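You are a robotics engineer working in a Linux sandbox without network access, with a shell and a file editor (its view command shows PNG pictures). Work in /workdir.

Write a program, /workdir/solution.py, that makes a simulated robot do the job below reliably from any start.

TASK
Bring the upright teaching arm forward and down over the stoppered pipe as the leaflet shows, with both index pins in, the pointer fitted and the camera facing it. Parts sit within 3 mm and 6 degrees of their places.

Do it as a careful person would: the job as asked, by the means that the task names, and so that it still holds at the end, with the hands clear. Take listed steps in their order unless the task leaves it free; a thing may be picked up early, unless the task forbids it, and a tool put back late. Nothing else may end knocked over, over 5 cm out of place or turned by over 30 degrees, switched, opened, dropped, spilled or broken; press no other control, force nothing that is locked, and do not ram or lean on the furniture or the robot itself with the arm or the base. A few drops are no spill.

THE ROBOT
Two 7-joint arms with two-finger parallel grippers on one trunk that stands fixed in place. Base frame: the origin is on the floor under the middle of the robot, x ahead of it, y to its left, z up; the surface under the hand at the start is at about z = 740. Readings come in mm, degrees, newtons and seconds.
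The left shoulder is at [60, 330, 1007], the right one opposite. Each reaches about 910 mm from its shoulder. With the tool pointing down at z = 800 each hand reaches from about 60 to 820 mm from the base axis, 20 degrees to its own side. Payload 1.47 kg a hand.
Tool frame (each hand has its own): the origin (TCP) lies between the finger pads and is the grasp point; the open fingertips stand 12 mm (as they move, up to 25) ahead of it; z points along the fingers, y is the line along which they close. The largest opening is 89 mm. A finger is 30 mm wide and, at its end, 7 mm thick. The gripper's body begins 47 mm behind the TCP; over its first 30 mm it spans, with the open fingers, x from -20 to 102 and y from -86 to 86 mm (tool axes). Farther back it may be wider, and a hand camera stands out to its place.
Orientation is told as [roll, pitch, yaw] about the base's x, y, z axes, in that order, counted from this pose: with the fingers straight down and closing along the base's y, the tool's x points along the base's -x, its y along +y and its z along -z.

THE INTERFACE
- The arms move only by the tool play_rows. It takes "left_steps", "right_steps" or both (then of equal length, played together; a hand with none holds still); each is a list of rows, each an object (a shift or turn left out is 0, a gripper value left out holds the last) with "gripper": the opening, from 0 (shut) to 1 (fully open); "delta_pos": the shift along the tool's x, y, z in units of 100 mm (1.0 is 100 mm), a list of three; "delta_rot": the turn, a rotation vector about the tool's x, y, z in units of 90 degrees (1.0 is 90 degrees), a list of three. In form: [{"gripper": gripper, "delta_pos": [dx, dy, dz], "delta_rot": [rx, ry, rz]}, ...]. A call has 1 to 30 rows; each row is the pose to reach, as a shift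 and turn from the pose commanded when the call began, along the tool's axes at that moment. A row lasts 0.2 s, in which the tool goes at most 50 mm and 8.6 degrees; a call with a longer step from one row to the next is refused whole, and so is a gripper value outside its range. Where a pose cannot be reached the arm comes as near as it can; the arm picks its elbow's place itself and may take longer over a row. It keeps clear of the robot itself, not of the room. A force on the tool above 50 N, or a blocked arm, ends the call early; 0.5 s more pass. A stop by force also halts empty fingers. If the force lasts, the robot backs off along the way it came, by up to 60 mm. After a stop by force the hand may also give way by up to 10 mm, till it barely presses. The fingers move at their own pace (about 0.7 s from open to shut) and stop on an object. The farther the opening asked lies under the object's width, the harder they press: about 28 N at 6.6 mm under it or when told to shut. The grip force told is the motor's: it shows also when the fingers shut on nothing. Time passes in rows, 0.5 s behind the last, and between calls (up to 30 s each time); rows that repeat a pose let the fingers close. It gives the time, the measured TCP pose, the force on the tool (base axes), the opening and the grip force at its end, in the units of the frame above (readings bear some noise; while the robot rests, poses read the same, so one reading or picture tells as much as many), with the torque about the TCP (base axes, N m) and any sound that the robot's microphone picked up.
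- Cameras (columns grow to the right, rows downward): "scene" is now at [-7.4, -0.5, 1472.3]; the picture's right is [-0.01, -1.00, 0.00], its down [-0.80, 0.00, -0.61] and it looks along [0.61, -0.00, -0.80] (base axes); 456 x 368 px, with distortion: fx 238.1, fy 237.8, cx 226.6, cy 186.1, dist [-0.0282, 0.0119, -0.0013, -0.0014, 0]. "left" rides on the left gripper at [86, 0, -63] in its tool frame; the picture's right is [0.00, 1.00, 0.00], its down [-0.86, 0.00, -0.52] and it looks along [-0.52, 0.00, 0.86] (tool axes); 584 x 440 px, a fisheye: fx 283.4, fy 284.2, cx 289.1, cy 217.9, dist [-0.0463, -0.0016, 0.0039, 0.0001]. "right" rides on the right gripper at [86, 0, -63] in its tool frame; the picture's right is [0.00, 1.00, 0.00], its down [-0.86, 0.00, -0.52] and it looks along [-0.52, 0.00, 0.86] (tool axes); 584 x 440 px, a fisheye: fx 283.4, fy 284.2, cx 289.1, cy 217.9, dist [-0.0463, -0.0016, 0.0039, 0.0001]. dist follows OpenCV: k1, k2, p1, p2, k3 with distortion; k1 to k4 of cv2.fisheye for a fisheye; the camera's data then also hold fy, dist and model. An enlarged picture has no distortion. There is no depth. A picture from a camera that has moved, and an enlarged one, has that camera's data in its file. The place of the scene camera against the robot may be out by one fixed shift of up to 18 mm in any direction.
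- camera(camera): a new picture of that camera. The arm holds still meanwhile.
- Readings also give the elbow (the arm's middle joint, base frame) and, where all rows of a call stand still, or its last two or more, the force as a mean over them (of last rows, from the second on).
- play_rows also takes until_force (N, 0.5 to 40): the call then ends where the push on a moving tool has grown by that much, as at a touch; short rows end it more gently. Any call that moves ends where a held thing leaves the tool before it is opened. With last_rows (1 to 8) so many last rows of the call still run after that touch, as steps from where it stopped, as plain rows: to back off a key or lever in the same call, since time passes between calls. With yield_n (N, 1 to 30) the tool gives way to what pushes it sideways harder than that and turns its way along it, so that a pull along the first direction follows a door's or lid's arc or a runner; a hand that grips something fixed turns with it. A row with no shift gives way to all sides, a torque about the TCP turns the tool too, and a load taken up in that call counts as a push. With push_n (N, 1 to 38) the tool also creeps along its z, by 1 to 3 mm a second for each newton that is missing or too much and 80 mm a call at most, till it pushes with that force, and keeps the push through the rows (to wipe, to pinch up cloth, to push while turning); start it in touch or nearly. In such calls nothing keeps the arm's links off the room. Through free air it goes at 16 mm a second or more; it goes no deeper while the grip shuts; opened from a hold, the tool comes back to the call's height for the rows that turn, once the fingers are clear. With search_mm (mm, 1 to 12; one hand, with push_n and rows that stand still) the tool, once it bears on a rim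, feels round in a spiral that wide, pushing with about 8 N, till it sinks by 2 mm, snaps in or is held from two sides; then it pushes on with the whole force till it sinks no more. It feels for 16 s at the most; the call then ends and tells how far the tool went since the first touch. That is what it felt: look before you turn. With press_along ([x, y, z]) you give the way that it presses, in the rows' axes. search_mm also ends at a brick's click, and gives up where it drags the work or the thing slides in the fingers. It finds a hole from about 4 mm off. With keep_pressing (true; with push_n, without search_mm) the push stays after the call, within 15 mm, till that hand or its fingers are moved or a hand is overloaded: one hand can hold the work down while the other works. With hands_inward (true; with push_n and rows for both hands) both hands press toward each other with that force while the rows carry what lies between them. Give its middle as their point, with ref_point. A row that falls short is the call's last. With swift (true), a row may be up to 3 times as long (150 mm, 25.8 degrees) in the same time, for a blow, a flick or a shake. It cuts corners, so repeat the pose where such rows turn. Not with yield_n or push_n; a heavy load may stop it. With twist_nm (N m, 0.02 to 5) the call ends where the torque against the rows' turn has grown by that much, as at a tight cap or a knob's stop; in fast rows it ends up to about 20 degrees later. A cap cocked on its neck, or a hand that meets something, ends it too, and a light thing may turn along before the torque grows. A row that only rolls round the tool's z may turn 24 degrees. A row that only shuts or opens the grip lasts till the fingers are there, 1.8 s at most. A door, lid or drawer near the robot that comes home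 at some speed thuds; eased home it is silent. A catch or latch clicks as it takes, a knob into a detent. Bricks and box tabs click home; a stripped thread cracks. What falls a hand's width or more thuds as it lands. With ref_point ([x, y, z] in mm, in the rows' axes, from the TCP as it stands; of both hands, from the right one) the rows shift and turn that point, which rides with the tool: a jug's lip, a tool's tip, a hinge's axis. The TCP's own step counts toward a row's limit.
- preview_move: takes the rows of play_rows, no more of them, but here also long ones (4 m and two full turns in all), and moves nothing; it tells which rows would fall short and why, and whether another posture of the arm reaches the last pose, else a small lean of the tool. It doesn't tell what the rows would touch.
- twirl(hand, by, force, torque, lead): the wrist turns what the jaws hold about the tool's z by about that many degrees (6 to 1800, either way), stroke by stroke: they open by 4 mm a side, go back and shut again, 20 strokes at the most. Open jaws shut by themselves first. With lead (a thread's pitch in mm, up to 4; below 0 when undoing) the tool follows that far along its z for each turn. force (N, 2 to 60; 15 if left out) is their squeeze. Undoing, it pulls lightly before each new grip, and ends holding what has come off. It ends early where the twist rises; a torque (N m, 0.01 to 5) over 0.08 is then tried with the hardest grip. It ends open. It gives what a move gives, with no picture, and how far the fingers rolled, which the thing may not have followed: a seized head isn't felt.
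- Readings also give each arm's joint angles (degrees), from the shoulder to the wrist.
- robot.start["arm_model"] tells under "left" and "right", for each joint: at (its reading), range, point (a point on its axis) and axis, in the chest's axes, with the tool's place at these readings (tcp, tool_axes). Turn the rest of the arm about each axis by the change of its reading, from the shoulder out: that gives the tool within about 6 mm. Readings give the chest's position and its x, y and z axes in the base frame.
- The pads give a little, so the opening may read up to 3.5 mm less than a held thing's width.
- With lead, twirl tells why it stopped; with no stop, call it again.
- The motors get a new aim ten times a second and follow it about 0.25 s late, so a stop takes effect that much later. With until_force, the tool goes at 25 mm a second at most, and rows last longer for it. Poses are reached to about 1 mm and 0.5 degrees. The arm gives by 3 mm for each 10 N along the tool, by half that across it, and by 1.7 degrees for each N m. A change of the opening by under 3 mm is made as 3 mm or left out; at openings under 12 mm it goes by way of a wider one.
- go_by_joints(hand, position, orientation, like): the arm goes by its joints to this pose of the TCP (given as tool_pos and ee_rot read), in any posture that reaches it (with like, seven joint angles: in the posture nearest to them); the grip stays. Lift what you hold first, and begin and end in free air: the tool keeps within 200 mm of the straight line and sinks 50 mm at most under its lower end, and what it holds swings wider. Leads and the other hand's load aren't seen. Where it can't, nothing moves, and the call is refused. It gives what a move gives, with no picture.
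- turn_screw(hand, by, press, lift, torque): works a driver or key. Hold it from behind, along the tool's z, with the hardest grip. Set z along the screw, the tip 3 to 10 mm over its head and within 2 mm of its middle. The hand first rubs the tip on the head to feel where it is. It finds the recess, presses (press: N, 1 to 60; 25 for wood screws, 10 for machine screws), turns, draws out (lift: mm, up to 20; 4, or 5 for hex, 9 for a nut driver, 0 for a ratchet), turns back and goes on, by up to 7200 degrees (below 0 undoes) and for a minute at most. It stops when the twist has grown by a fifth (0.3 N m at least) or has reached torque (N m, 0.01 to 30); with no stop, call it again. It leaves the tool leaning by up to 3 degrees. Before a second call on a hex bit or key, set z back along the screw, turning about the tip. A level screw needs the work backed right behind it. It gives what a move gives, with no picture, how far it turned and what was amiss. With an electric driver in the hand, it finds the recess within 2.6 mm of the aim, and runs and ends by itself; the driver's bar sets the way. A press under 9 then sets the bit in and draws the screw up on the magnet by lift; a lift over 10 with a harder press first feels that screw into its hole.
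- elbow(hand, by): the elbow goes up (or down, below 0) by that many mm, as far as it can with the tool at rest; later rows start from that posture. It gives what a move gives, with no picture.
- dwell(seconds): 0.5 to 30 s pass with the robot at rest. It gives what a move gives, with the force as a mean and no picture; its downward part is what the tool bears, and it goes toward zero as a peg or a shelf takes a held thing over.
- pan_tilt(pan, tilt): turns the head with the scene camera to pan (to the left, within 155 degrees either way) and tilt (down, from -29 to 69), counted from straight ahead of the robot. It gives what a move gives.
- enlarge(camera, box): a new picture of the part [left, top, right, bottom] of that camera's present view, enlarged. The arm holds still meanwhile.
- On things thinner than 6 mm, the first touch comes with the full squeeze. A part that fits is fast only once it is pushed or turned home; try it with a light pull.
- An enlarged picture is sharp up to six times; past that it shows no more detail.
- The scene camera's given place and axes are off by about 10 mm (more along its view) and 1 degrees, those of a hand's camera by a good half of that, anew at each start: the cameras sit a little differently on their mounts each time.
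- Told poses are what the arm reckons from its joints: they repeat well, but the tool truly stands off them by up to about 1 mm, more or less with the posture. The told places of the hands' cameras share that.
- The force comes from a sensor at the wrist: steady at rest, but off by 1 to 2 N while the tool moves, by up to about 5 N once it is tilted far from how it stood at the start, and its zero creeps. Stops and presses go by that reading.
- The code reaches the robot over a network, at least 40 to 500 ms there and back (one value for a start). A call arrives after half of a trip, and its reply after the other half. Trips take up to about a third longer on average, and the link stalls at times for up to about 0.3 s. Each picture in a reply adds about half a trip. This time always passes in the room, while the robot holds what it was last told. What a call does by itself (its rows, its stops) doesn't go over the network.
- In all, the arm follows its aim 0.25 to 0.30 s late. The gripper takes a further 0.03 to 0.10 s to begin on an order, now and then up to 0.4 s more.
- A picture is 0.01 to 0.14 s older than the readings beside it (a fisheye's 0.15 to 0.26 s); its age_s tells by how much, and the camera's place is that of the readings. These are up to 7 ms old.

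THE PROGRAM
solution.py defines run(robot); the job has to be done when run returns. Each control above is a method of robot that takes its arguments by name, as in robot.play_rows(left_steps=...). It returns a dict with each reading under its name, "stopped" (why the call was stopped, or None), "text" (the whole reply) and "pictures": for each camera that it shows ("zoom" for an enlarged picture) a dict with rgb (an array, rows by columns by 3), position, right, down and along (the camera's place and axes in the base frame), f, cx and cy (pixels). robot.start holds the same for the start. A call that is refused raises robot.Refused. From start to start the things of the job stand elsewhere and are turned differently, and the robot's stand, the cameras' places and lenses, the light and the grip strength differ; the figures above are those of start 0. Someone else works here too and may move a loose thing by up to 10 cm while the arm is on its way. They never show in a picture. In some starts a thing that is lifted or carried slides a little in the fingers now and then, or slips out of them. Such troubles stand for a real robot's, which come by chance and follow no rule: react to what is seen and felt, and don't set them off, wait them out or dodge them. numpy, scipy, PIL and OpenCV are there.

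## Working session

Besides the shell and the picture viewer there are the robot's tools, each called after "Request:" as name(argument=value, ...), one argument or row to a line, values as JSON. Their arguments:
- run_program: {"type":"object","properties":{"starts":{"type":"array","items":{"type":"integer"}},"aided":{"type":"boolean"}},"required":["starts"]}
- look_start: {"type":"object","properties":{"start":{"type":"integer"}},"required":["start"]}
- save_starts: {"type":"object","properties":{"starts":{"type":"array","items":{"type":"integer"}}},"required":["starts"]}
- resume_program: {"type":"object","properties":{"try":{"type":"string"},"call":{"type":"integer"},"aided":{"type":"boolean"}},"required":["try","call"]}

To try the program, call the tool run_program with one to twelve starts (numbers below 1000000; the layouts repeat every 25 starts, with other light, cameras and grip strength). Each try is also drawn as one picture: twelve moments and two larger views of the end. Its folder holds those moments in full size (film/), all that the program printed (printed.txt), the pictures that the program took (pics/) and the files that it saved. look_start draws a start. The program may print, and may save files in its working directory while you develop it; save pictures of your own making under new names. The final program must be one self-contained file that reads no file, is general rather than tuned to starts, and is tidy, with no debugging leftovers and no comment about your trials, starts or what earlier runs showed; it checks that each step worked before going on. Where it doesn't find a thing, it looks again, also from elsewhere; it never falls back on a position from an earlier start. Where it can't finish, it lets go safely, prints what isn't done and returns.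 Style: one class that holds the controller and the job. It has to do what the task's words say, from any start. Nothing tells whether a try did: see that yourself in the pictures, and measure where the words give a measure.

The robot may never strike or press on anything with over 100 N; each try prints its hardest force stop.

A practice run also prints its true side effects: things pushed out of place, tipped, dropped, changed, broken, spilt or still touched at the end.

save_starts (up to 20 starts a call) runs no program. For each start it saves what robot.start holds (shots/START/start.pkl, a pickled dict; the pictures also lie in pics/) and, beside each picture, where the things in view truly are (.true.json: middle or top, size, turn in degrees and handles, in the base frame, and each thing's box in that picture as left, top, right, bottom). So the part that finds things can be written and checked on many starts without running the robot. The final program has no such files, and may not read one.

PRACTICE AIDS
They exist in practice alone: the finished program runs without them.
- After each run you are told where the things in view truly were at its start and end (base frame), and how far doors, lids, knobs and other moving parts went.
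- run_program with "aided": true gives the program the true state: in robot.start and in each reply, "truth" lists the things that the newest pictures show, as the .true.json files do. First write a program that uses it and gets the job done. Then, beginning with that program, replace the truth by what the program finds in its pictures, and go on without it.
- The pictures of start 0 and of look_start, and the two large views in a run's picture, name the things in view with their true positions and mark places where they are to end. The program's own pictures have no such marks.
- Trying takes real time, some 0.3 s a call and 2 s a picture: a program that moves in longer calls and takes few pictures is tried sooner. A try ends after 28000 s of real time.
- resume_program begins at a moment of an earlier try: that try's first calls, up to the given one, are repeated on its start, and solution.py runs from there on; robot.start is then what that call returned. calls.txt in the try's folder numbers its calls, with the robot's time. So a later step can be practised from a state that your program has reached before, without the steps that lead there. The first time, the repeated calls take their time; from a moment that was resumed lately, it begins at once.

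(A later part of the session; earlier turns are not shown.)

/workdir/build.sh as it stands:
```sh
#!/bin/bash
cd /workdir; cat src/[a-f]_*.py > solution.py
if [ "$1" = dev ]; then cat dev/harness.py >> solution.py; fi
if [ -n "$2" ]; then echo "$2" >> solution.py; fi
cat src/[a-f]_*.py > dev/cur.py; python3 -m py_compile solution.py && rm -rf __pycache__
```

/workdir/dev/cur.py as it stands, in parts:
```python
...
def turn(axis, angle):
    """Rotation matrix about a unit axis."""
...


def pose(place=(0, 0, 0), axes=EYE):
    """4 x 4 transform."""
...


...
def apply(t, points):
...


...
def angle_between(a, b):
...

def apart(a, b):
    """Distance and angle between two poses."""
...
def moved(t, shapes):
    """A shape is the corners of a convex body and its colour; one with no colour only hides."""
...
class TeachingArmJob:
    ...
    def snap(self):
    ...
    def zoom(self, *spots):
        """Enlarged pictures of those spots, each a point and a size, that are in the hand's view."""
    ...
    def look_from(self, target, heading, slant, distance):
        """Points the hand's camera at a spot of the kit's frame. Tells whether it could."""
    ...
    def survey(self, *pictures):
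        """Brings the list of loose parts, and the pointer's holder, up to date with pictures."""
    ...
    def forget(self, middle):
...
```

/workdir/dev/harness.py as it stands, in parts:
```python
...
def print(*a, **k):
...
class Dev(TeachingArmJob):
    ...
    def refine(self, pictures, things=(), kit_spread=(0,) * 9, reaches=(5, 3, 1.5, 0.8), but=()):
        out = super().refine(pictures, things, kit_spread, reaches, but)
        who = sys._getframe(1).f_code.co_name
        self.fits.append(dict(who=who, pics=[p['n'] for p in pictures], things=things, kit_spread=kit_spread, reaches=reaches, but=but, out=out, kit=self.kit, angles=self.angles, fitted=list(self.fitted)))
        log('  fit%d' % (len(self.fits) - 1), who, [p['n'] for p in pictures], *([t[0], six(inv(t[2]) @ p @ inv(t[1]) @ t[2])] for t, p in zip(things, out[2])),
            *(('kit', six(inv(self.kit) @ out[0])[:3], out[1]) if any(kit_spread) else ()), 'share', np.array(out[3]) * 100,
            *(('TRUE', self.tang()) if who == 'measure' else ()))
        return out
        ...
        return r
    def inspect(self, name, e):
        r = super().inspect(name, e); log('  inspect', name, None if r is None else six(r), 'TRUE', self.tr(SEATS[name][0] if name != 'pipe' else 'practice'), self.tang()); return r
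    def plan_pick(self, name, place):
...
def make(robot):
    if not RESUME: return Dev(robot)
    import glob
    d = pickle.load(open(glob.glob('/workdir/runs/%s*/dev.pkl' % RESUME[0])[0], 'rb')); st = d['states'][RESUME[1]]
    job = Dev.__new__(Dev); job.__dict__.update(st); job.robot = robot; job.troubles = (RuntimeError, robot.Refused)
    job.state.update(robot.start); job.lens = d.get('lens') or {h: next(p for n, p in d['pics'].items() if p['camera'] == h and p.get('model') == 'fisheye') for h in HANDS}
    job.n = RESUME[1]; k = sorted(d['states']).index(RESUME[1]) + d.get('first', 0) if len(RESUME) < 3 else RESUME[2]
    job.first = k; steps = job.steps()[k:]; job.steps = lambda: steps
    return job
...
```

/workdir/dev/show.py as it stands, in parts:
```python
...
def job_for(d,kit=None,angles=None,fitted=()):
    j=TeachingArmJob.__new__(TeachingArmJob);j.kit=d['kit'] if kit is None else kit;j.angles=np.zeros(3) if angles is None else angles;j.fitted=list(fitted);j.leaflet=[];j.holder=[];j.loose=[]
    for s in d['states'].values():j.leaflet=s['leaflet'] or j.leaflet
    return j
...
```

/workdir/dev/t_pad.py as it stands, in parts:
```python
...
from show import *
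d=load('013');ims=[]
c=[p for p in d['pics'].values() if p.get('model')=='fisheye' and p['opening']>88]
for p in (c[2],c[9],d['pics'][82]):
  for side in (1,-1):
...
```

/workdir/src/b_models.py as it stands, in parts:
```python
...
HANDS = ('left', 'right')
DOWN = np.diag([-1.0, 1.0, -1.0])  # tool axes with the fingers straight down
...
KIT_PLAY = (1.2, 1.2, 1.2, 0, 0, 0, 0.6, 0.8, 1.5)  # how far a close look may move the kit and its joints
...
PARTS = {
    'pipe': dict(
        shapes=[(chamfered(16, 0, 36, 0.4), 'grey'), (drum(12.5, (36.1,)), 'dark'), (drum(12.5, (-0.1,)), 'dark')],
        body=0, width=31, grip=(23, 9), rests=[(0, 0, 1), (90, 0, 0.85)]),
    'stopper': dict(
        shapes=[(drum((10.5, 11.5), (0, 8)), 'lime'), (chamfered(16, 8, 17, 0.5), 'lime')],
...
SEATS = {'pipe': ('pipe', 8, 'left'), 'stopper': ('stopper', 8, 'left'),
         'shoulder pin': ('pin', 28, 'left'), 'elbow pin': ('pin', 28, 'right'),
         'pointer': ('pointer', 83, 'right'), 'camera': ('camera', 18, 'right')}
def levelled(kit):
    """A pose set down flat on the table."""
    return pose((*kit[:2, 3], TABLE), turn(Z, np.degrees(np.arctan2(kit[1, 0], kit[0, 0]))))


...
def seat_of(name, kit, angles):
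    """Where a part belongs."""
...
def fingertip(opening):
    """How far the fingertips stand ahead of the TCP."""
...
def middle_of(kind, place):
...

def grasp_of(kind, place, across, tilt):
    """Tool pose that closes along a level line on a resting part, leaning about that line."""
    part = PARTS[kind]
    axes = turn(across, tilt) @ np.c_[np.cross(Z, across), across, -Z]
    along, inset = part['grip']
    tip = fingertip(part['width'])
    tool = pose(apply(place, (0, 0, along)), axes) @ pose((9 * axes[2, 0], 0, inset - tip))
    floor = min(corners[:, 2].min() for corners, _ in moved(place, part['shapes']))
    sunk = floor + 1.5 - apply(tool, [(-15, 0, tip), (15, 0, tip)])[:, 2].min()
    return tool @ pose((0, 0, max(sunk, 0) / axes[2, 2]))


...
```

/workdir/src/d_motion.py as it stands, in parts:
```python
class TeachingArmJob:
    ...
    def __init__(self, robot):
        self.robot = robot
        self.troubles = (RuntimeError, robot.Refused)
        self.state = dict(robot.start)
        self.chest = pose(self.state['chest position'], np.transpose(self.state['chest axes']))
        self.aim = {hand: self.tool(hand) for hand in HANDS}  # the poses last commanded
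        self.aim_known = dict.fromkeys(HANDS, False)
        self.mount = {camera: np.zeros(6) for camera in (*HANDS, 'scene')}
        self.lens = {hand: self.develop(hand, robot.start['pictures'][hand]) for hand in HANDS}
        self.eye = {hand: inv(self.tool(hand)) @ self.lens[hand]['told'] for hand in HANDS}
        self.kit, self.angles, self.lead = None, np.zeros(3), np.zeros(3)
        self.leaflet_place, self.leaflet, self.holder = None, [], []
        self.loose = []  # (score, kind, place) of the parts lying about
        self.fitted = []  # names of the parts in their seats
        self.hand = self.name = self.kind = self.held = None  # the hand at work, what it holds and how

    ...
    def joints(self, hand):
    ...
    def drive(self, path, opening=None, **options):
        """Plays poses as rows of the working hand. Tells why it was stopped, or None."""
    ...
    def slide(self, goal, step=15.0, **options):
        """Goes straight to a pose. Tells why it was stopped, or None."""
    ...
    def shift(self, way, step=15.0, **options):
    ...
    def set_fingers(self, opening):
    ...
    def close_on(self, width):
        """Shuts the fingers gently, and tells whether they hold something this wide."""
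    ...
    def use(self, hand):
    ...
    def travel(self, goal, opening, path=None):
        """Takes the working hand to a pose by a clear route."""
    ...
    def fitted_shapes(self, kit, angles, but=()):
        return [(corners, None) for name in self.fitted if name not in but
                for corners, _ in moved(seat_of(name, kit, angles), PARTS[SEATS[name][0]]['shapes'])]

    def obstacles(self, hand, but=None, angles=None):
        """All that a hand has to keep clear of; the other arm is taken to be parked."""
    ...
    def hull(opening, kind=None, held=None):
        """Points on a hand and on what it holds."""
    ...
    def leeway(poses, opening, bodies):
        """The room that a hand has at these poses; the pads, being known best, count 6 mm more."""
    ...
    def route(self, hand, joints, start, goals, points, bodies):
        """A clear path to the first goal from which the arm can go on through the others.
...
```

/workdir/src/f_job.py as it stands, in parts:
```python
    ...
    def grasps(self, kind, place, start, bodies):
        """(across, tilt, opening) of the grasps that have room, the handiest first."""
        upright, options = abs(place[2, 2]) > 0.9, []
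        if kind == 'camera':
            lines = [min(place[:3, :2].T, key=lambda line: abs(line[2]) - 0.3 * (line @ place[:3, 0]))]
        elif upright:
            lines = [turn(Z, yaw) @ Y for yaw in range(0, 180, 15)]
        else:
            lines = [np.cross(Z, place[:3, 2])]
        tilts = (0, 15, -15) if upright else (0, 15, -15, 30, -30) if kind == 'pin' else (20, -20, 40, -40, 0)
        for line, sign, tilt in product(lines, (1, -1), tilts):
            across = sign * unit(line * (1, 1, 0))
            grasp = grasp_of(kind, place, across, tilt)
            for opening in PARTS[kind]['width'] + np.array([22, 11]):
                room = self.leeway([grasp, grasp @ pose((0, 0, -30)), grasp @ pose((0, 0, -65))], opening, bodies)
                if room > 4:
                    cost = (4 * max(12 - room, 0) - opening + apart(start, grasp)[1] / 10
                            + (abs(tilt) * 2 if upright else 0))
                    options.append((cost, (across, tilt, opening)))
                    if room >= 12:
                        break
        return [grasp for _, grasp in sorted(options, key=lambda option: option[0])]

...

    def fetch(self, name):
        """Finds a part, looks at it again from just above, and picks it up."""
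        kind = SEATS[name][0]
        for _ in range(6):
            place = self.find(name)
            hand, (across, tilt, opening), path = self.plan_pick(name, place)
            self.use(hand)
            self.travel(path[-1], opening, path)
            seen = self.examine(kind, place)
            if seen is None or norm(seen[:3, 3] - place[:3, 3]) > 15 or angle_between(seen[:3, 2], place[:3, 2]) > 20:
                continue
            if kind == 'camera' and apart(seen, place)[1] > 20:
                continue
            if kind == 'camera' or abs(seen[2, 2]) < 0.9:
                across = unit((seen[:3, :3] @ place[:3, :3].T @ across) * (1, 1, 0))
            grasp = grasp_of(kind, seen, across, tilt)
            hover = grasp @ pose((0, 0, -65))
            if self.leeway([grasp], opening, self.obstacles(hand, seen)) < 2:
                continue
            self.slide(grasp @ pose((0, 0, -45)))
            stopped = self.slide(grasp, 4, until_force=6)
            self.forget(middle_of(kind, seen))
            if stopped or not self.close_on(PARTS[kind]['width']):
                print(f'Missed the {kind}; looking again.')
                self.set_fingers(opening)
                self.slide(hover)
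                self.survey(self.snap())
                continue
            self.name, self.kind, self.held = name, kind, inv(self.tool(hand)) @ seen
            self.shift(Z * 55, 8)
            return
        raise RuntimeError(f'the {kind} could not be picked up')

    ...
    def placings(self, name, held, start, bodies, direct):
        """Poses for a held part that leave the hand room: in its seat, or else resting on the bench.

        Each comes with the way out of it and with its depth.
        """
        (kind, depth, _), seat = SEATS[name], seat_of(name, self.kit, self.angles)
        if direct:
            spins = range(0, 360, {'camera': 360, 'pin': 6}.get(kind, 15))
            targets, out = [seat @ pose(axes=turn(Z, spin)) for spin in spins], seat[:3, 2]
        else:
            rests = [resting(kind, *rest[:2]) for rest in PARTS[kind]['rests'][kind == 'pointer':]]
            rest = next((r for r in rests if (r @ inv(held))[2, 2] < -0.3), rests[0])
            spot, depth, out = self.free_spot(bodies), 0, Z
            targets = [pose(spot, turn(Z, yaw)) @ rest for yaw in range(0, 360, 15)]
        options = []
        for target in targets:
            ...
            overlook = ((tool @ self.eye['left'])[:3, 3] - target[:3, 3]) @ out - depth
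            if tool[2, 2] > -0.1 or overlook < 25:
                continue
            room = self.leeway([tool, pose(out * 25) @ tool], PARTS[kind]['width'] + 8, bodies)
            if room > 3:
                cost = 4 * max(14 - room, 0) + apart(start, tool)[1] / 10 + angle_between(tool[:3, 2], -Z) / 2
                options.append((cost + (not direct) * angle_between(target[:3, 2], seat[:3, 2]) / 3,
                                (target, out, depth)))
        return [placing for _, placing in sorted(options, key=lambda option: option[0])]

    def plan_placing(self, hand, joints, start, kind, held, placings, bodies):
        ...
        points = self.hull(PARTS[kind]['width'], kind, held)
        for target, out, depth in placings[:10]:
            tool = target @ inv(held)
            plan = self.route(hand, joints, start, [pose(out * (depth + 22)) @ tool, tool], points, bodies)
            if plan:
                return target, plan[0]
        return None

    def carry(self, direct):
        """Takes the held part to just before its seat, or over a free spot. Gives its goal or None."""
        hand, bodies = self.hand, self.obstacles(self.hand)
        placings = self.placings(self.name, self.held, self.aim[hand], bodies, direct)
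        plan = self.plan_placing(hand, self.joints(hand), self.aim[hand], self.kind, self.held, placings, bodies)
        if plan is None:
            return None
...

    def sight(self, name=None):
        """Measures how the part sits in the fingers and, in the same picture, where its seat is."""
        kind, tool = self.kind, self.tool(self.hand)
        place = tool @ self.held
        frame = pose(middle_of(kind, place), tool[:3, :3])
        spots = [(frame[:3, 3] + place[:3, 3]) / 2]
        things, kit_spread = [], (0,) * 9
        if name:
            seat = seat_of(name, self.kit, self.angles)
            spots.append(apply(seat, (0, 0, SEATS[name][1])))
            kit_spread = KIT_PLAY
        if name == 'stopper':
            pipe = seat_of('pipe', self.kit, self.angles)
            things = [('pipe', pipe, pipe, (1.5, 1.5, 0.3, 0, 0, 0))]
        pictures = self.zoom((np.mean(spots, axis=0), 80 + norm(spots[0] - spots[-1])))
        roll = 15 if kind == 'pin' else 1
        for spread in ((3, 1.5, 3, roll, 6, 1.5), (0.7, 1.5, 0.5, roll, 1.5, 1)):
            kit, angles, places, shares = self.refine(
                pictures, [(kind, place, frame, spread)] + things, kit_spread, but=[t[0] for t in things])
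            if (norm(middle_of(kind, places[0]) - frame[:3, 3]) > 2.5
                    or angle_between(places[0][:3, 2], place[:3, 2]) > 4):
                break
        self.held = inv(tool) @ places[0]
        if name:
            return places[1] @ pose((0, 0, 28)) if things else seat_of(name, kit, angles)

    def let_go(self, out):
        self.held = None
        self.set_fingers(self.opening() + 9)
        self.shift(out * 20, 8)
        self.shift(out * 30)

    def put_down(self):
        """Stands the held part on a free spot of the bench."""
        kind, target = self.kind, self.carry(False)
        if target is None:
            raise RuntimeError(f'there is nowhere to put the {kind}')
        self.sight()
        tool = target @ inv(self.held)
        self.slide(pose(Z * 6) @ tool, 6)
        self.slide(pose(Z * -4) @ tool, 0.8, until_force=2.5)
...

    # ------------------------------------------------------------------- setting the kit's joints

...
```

View /workdir/m.png

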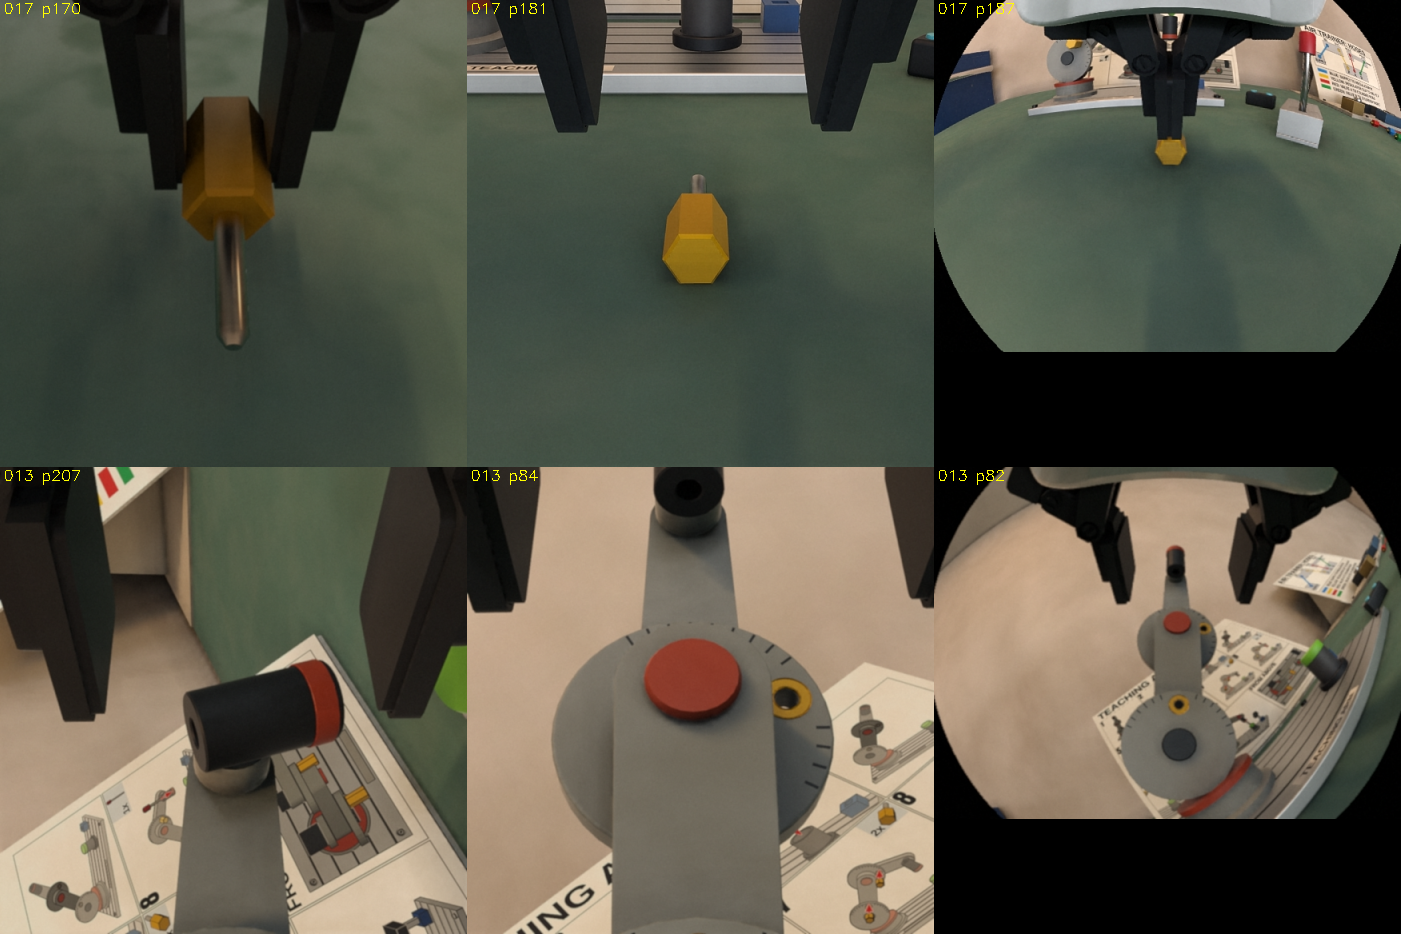

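```bash
cd /workdir && sed -i "s/d=load('013')/d=load('014')/; s/for p in (c\[2\],c\[9\],d\['pics'\]\[82\]):/for p in (c[2],c[-2]):/" dev/t_pad.py && python3 dev/t_pad.py
```

```text
(no output)
```

View /workdir/m.png

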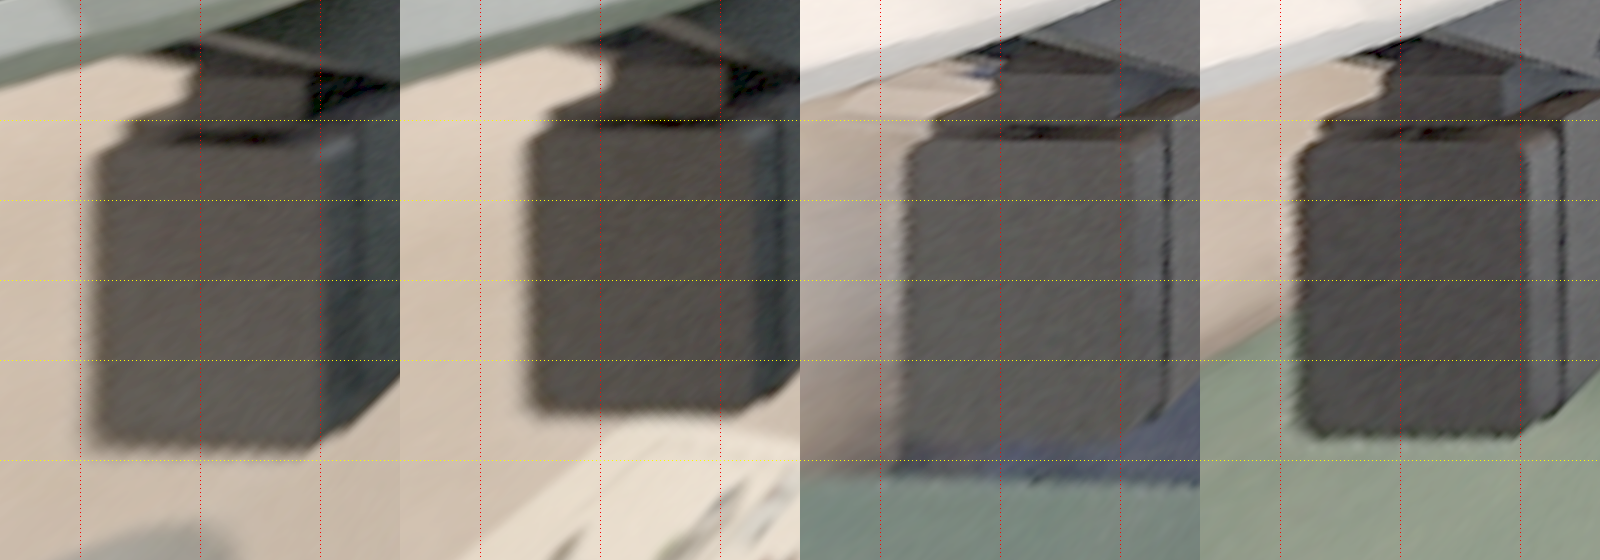

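```bash
cd /workdir && python3 - <<'E'
p='src/f_job.py';s=open(p).read()
def rep(a,b,n=1):
    global s
    assert s.count(a)>=1,a
    s=s.replace(a,b)
rep("tilts = (0, 15, -15) if upright else (0, 15, -15, 30, -30) if kind == 'pin' else (20, -20, 40, -40, 0)","plumb = upright or kind == 'pin'\n        tilts = (0, 12, -12) if plumb else (20, -20, 40, -40, 0)")
rep("(abs(tilt) * 2 if upright else 0)","abs(tilt) * 3 * plumb")
rep("Each comes with the way out of it and with its depth.","Each comes with the way out of it, its depth, and how far short of it the hand has to let go.")
rep("spins = range(0, 360, {'camera': 360, 'pin': 6}.get(kind, 15))","spins = range(0, 360, 360 if kind == 'camera' else 15)")
rep('''            room = self.leeway([tool, pose(out * 25) @ tool], PARTS[kind]['width'] + 8, bodies)
            if room > 3:
                cost = 4 * max(14 - room, 0) + apart(start, tool)[1] / 10 + angle_between(tool[:3, 2], -Z) / 2
                options.append((cost + (not direct) * angle_between(target[:3, 2], seat[:3, 2]) / 3,
                                (target, out, depth)))
''','''            for short in (0, 13, 14.5, 16) if direct and kind == 'pin' else (0,):
                room = self.leeway([pose(out * d) @ tool for d in (short, short + 25)],
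                                   PARTS[kind]['width'] + 8, bodies)
                if room > 3:
                    cost = (4 * max(14 - room, 0) + apart(start, tool)[1] / 10 + angle_between(tool[:3, 2], -Z)
                            + angle_between(target[:3, 2], seat[:3, 2]) / 3 + 6 * short)
                    options.append((cost, (target, out, depth, short)))
                    break
''')
rep("if tool[2, 2] > -0.1 or overlook < 25:","if tool[2, 2] > 0.1 or overlook < 25:")
rep('''        for target, out, depth in placings[:10]:
            tool = target @ inv(held)
            plan = self.route(hand, joints, start, [pose(out * (depth + 22)) @ tool, tool], points, bodies)
            if plan:
                return target, plan[0]
''','''        for target, out, depth, short in placings[:10]:
            tool = target @ inv(held)
            plan = self.route(hand, joints, start, [pose(out * (depth + 22)) @ tool, tool], points, bodies)
            if plan:
                return (target, short), plan[0]
''')
rep('''"""Takes the held part to just before its seat, or over a free spot. Gives its goal or None."""''','''"""Takes the held part to just before its seat, or over a free spot.

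        Gives its goal and how far short of that the hand has to let go, or None.
        """''')
a=s.index("    def sight(");b=s.index("    # ------------------------------------------------------------------- setting")
s=s[:a]+'''    def sight(self, name=None):
        """Measures how the part sits in the fingers and, in the same picture, where its seat is."""
        kind, tool = self.kind, self.tool(self.hand)
        spreads = np.array([(3, 1.5, 3, 1, 6, 1.5), (0.7, 1.5, 0.5, 1, 1.5, 1)])
        if kind == 'pin':  # its six-sided knob is held by two corners or by two flats
            roll = np.degrees(np.arctan2(self.held[1, 1], self.held[1, 0])) + 30 * (self.opening() < 17.3)
            self.held = self.held @ pose(axes=turn(Z, roll))
            spreads[:, 3 + np.argmax(abs(self.held[:3, 2]))] = 15
        place = tool @ self.held
        frame = pose(middle_of(kind, place), tool[:3, :3])
        spots, things = [(frame[:3, 3] + place[:3, 3]) / 2], []
        if name:
            spots.append(apply(seat_of(name, self.kit, self.angles), (0, 0, SEATS[name][1])))
        if name == 'stopper':
            pipe = seat_of('pipe', self.kit, self.angles)
            things = [('pipe', pipe, pipe, (1.5, 1.5, 0.3, 0, 0, 0))]
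        pictures = self.zoom((np.mean(spots, axis=0), 80 + norm(spots[0] - spots[-1])))
        for spread in spreads:
            kit, angles, places, shares = self.refine(pictures, [(kind, place, frame, spread)] + things,
                                                      KIT_PLAY if name else (0,) * 9, but=[t[0] for t in things])
            if (norm(middle_of(kind, places[0]) - frame[:3, 3]) > 2.5
                    or angle_between(places[0][:3, 2], place[:3, 2]) > 4):
                break
        self.held = inv(tool) @ places[0]
        if name:
            return places[1] @ pose((0, 0, 28)) if things else seat_of(name, kit, angles)

    def put_down(self):
        """Stands the held part on a free spot of the bench."""
        kind, placing = self.kind, self.carry(False)
        if placing is None:
            raise RuntimeError(f'there is nowhere to put the {kind}')
        self.sight()
        tool = placing[0] @ inv(self.held)
        self.slide(pose(Z * 6) @ tool, 6)
        self.slide(pose(Z * -4) @ tool, 0.8, until_force=2.5)
        self.held = None
        self.set_fingers(self.opening() + 5)
        self.set_fingers(self.opening() + 20)
        self.shift(tool[:3, 2] * -65, 10)
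        self.loose.append((1, kind, placing[0]))

    def bring(self, name):
        """Gets a part to just before its seat. Gives how far short of home the hand has to let go."""
        for _ in range(4):
            if self.held is None:
                self.fetch(name)
            placing = self.carry(True)
            if placing:
                return placing[1]
            self.put_down()
        raise RuntimeError(f'no grip on the {name} reaches its seat')

    def insert(self, name, short=0):
        """Lines the held part up with its seat, feeds it in and lets go."""
        hand, depth = self.hand, SEATS[name][1]

        def against():
            return inv(seat) @ self.tool(hand) @ self.held

        def tool_at(gap):
            spin = EYE if name == 'camera' else spin_of(against())
            return seat @ pose((0, 0, gap), spin) @ inv(self.held)

        seat = self.sight(name)
        if against()[2, 3] > depth - 3:
            self.slide(tool_at(depth + 12), 8)
            seat = self.sight(name)
            self.slide(tool_at(depth + 9), 3)
            self.slide(tool_at(depth + 3), 2)
        else:
            self.slide(tool_at(against()[2, 3]), 1)
        self.fitted[name], out = pose((0, 0, short)), seat[:3, 2]
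        try:
            self.slide(tool_at(short + (1.2 if name == 'pointer' else 0.3)), 1.5 if depth < 40 else 2.5, until_force=4)
            if against()[2, 3] > short + 3.5 and name != 'pointer':
                self.drive([self.aim[hand]] * 4, push_n=6, search_mm=3, press_along=(-self.held[:3, 2]).tolist())
            if against()[2, 3] > short + 3.5:
                self.shift(out * (depth + 22 - against()[2, 3]), 5)
                del self.fitted[name]
                raise RuntimeError(f'the {name} did not go in')
            self.fitted[name], self.held = against(), None
        finally:
            if self.held is None:
                self.set_fingers(PARTS[self.kind]['width'] + 9)
                self.shift(out * 20, 8)
                self.shift(out * 30)

    def inspect(self, name):
        """Looks at a part in its seat, if need be from other sides too.

        Gives its pose against the seat, or None if it is not there.
        """
        (kind, depth, _), sign = SEATS[name], 1 if self.hand == 'left' else -1
        seat, expected = seat_of(name, self.kit, self.angles), self.fitted[name]
        middle, pin = middle_of(kind, seat @ expected), kind == 'pin'
        spread = (0.5, 0.5, 4, 3, 3, 20) if pin else (1, 1, 2, 2, 2, 4 * (kind == 'camera'))
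        guesses = [expected] + [pose((0, 0, gap), spin_of(expected)) for gap in range(0, min(depth, 20), 5)]
        for view in (None, (10 * sign, 50, 200), (45 * sign, 35, 200)):
            if view and not self.look_from(apply(inv(self.kit), middle), *view):
                continue
            pictures, best = self.zoom((middle, 110)), (0.5, None)
            for guess in guesses:
                thing = kind, seat @ guess, seat @ pose((0, 0, depth - 6)), spread
                kit, angles, (place,), shares = self.refine(pictures, [thing], KIT_PLAY, but=[name])
                best = max(best, (shares[0], inv(seat_of(name, kit, angles)) @ place), key=lambda b: b[0])
                if best[0] > 0.7:
                    break
            if best[1] is not None:
                return best[1]
        return None

    def regrip(self, name):
        """Takes hold of a part that is not home from behind, along its seat."""
        (kind, depth, _), off = SEATS[name], self.fitted[name]
        seat, width = seat_of(name, self.kit, self.angles), PARTS[kind]['width']
        place = seat @ pose(misfit(kind, off) * (Z if off[2, 3] < depth - 3 else 1))
        reach = 36 if kind == 'pin' else np.subtract(*PARTS[kind]['grip'])
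        opening = width + 16
        for hand in (self.hand, HANDS[self.hand == 'left']):
            start, bodies, options = self.aim[hand], self.obstacles(hand), []
            for spin, aside in product(range(90, 450, 180 if kind == 'camera' else 10), (0, 8, -8)):
                grip = pose((0, 0, reach + fingertip(width)), turn(Z, spin) @ DOWN) @ pose((aside, 0, 0))
                room = self.leeway([place @ grip, seat @ grip], opening, bodies)
                if room > 3:
                    options.append((4 * max(14 - room, 0) + abs(aside) + apart(start, place @ grip)[1] / 10, grip))
            for _, grip in sorted(options, key=lambda option: option[0])[:12]:
                grasp, hover = place @ grip, place @ grip @ pose((0, 0, -50))
                plan = self.route(hand, self.joints(hand), start, [hover, grasp, seat @ grip],
                                  self.hull(max(opening, self.state[hand + '_opening'])), bodies)
                if plan:
                    self.use(hand)
                    self.travel(hover, opening, plan[0])
                    self.take(name, grasp, opening, place)
                    del self.fitted[name]
                    return
        raise RuntimeError(f'the {name} cannot be gripped in its seat')

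    def install(self, name):
        """Fits a part, from wherever it is now, and sees that it is home."""
        kind = SEATS[name][0]
        for tolerance in (1.8, 1.8, 2.3, 2.8, 2.8):
            if name not in self.fitted:
                self.insert(name, self.bring(name))
            off = self.inspect(name)
            if off is None:
                print(f'The {name} is not in its seat.')
                del self.fitted[name]
                continue
            self.fitted[name] = off
            if norm(misfit(kind, off) * (0.7, 0.7, 1)) < tolerance and angle_between(off[:3, 2], Z) < 3 + tolerance:
                return
            self.regrip(name)
            self.insert(name)
        raise RuntimeError(f'the {name} does not stay in its seat')

'''+s[b:]
rep('''            self.slide(grasp @ pose((0, 0, -45)))
            stopped = self.slide(grasp, 4, until_force=6)
            self.forget(middle_of(kind, seen))
            if stopped or not self.close_on(PARTS[kind]['width']):
                print(f'Missed the {kind}; looking again.')
                self.set_fingers(opening)
                self.slide(hover)
                self.survey(self.snap())
                continue
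            self.name, self.kind, self.held = name, kind, inv(self.tool(hand)) @ seen
            self.shift(Z * 55, 8)
''','''            self.forget(middle_of(kind, seen))
            self.take(name, grasp, opening, seen)
            self.shift(Z * 55, 8)
''')
rep("            hover = grasp @ pose((0, 0, -65))\n","")
rep('''    def fetch(self, name):''','''    def take(self, name, grasp, opening, place):
        """Feels its way to a grasp and shuts the fingers on the part."""
        kind, hover = SEATS[name][0], self.aim[self.hand]
        self.slide(grasp @ pose((0, 0, -45)))
        if self.slide(grasp, 4, until_force=6) or not self.close_on(PARTS[kind]['width']):
            self.set_fingers(opening)
            self.slide(hover)
            raise RuntimeError(f'the fingers missed the {kind}')
        self.name, self.kind, self.held = name, kind, inv(self.tool(self.hand)) @ place

    def fetch(self, name):''')
open(p,'w').write(s)
p='src/b_models.py';s=open(p).read()
rep("'elbow pin': ('pin', 28, 'right')","'elbow pin': ('pin', 28, 'left')")
rep("def grasp_of(",'''def misfit(kind, off):
    """How far a part's body is from its place, given its pose against its seat."""
    return middle_of(kind, off) - middle_of(kind, pose())


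def spin_of(t):
    """The part of a turn that is about z."""
    return turn(Z, np.degrees(np.arctan2(t[1, 0] - t[0, 1], t[0, 0] + t[1, 1])))


def grasp_of(''')
rep("turn(Z, np.degrees(np.arctan2(kit[1, 0], kit[0, 0])))","spin_of(kit)")
open(p,'w').write(s)
p='src/d_motion.py';s=open(p).read()
rep("self.fitted = []  # names of the parts in their seats","self.fitted = {}  # the parts in their seats, by name, with their poses against these")
rep('''        return [(corners, None) for name in self.fitted if name not in but
                for corners, _ in moved(seat_of(name, kit, angles), PARTS[SEATS[name][0]]['shapes'])]''','''        return [(corners, None) for name, off in self.fitted.items() if name not in but
                for corners, _ in moved(seat_of(name, kit, angles) @ off, PARTS[SEATS[name][0]]['shapes'])]''')
open(p,'w').write(s)
p='dev/harness.py';s=open(p).read()
rep("fitted=list(self.fitted)","fitted=dict(self.fitted)")
rep("def inspect(self, name, e):\n        r = super().inspect(name, e);","def inspect(self, name):\n        r = super().inspect(name);")
rep("job.state.update(robot.start);","job.fitted = job.fitted if isinstance(job.fitted, dict) else {n: pose() for n in job.fitted}\n    job.state.update(robot.start);")
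open(p,'w').write(s)
p='dev/show.py';s=open(p).read()
rep("j.fitted=list(fitted)","j.fitted=fitted if isinstance(fitted,dict) else {n:pose() for n in fitted}")
open(p,'w').write(s)
E
./build.sh dev "RESUME=('014',159)"
```

```text
(no output)
```

Request:
resume_program(
  try="runs/014_start1",
  call=159,
  aided=true,
)

```text
start 1: the program ran to its end; ended at 834 s after 349 calls; force stops 0; side effects: none; picture: runs/018_start1/film.png
truly, at the start (base frame, mm): index pin middle [474.0, 78.0, 748.0], turned -52.0 degrees; index pin middle [462.0, -7.0, 748.0], turned -89.0 degrees; practice pipe middle [462.0, 191.0, 758.0], turned 160.0 degrees; pipe stopper middle [663.0, 287.0, 748.0], turned 131.0 degrees; mast camera middle [605.0, -164.0, 752.0], turned 142.0 degrees; teach pointer middle [439.0, -132.0, 797.0], turned -125.0 degrees; teaching wrist middle [627.0, 160.0, 1039.0], turned to -0.0 degrees (shut -10.0, open 95.0); tool holder middle [466.0, -151.0, 754.0], turned -125.0 degrees; teaching forearm middle [657.0, 160.0, 973.0], turned to -0.0 degrees (shut -10.0, open 95.0); teaching upper arm middle [628.0, 160.0, 896.0], turned to -0.0 degrees (shut -10.0, open 55.0)
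truly, at the end (base frame, mm): index pin middle [633.0, 59.0, 893.0], turned -88.0 degrees; index pin middle [600.0, 141.0, 845.0], turned -92.0 degrees; practice pipe middle [624.0, -4.0, 770.0], turned 139.0 degrees; pipe stopper middle [624.0, -4.0, 788.0], turned 131.0 degrees; mast camera middle [605.0, -164.0, 752.0], turned 142.0 degrees; teach pointer middle [439.0, -132.0, 797.0], turned -125.0 degrees; yellow hose plug middle [468.0, -509.0, 747.0], turned 90.0 degrees; green hose plug middle [510.0, -485.0, 747.0], turned 90.0 degrees; blue hose plug middle [552.0, -509.0, 747.0], turned 90.0 degrees; tool holder middle [466.0, -151.0, 754.0], turned -125.0 degrees; teaching upper arm middle [628.0, 111.0, 878.0], turned to 41.5 degrees (shut -10.0, open 55.0); red hose plug middle [594.0, -485.0, 747.0], turned 90.0 degrees
truly, parts that move: teaching wrist turns from -10 (shut) to 95 (open) degrees: -0 at the start, -0 to 68.9 on the way, 68.8 at the end; teaching forearm turns from -10 (shut) to 95 (open) degrees: -0 at the start, -0 to 71.1 on the way, 70.8 at the end; teaching upper arm turns from -10 (shut) to 55 (open) degrees: -0 at the start, -0 to 42.3 on the way, 41.5 at the end
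Trying again: the elbow pin did not go in.
Trying again: the elbow pin does not stay in its seat.
Trying again: the elbow pin does not stay in its seat.
Trying again: the elbow pin does not stay in its seat.
Trying again: the elbow pin does not stay in its seat.
Giving up: the elbow pin does not stay in its seat. Not done: elbow pin, pointer, camera.
real 205s, robot 834s, 508 calls
```

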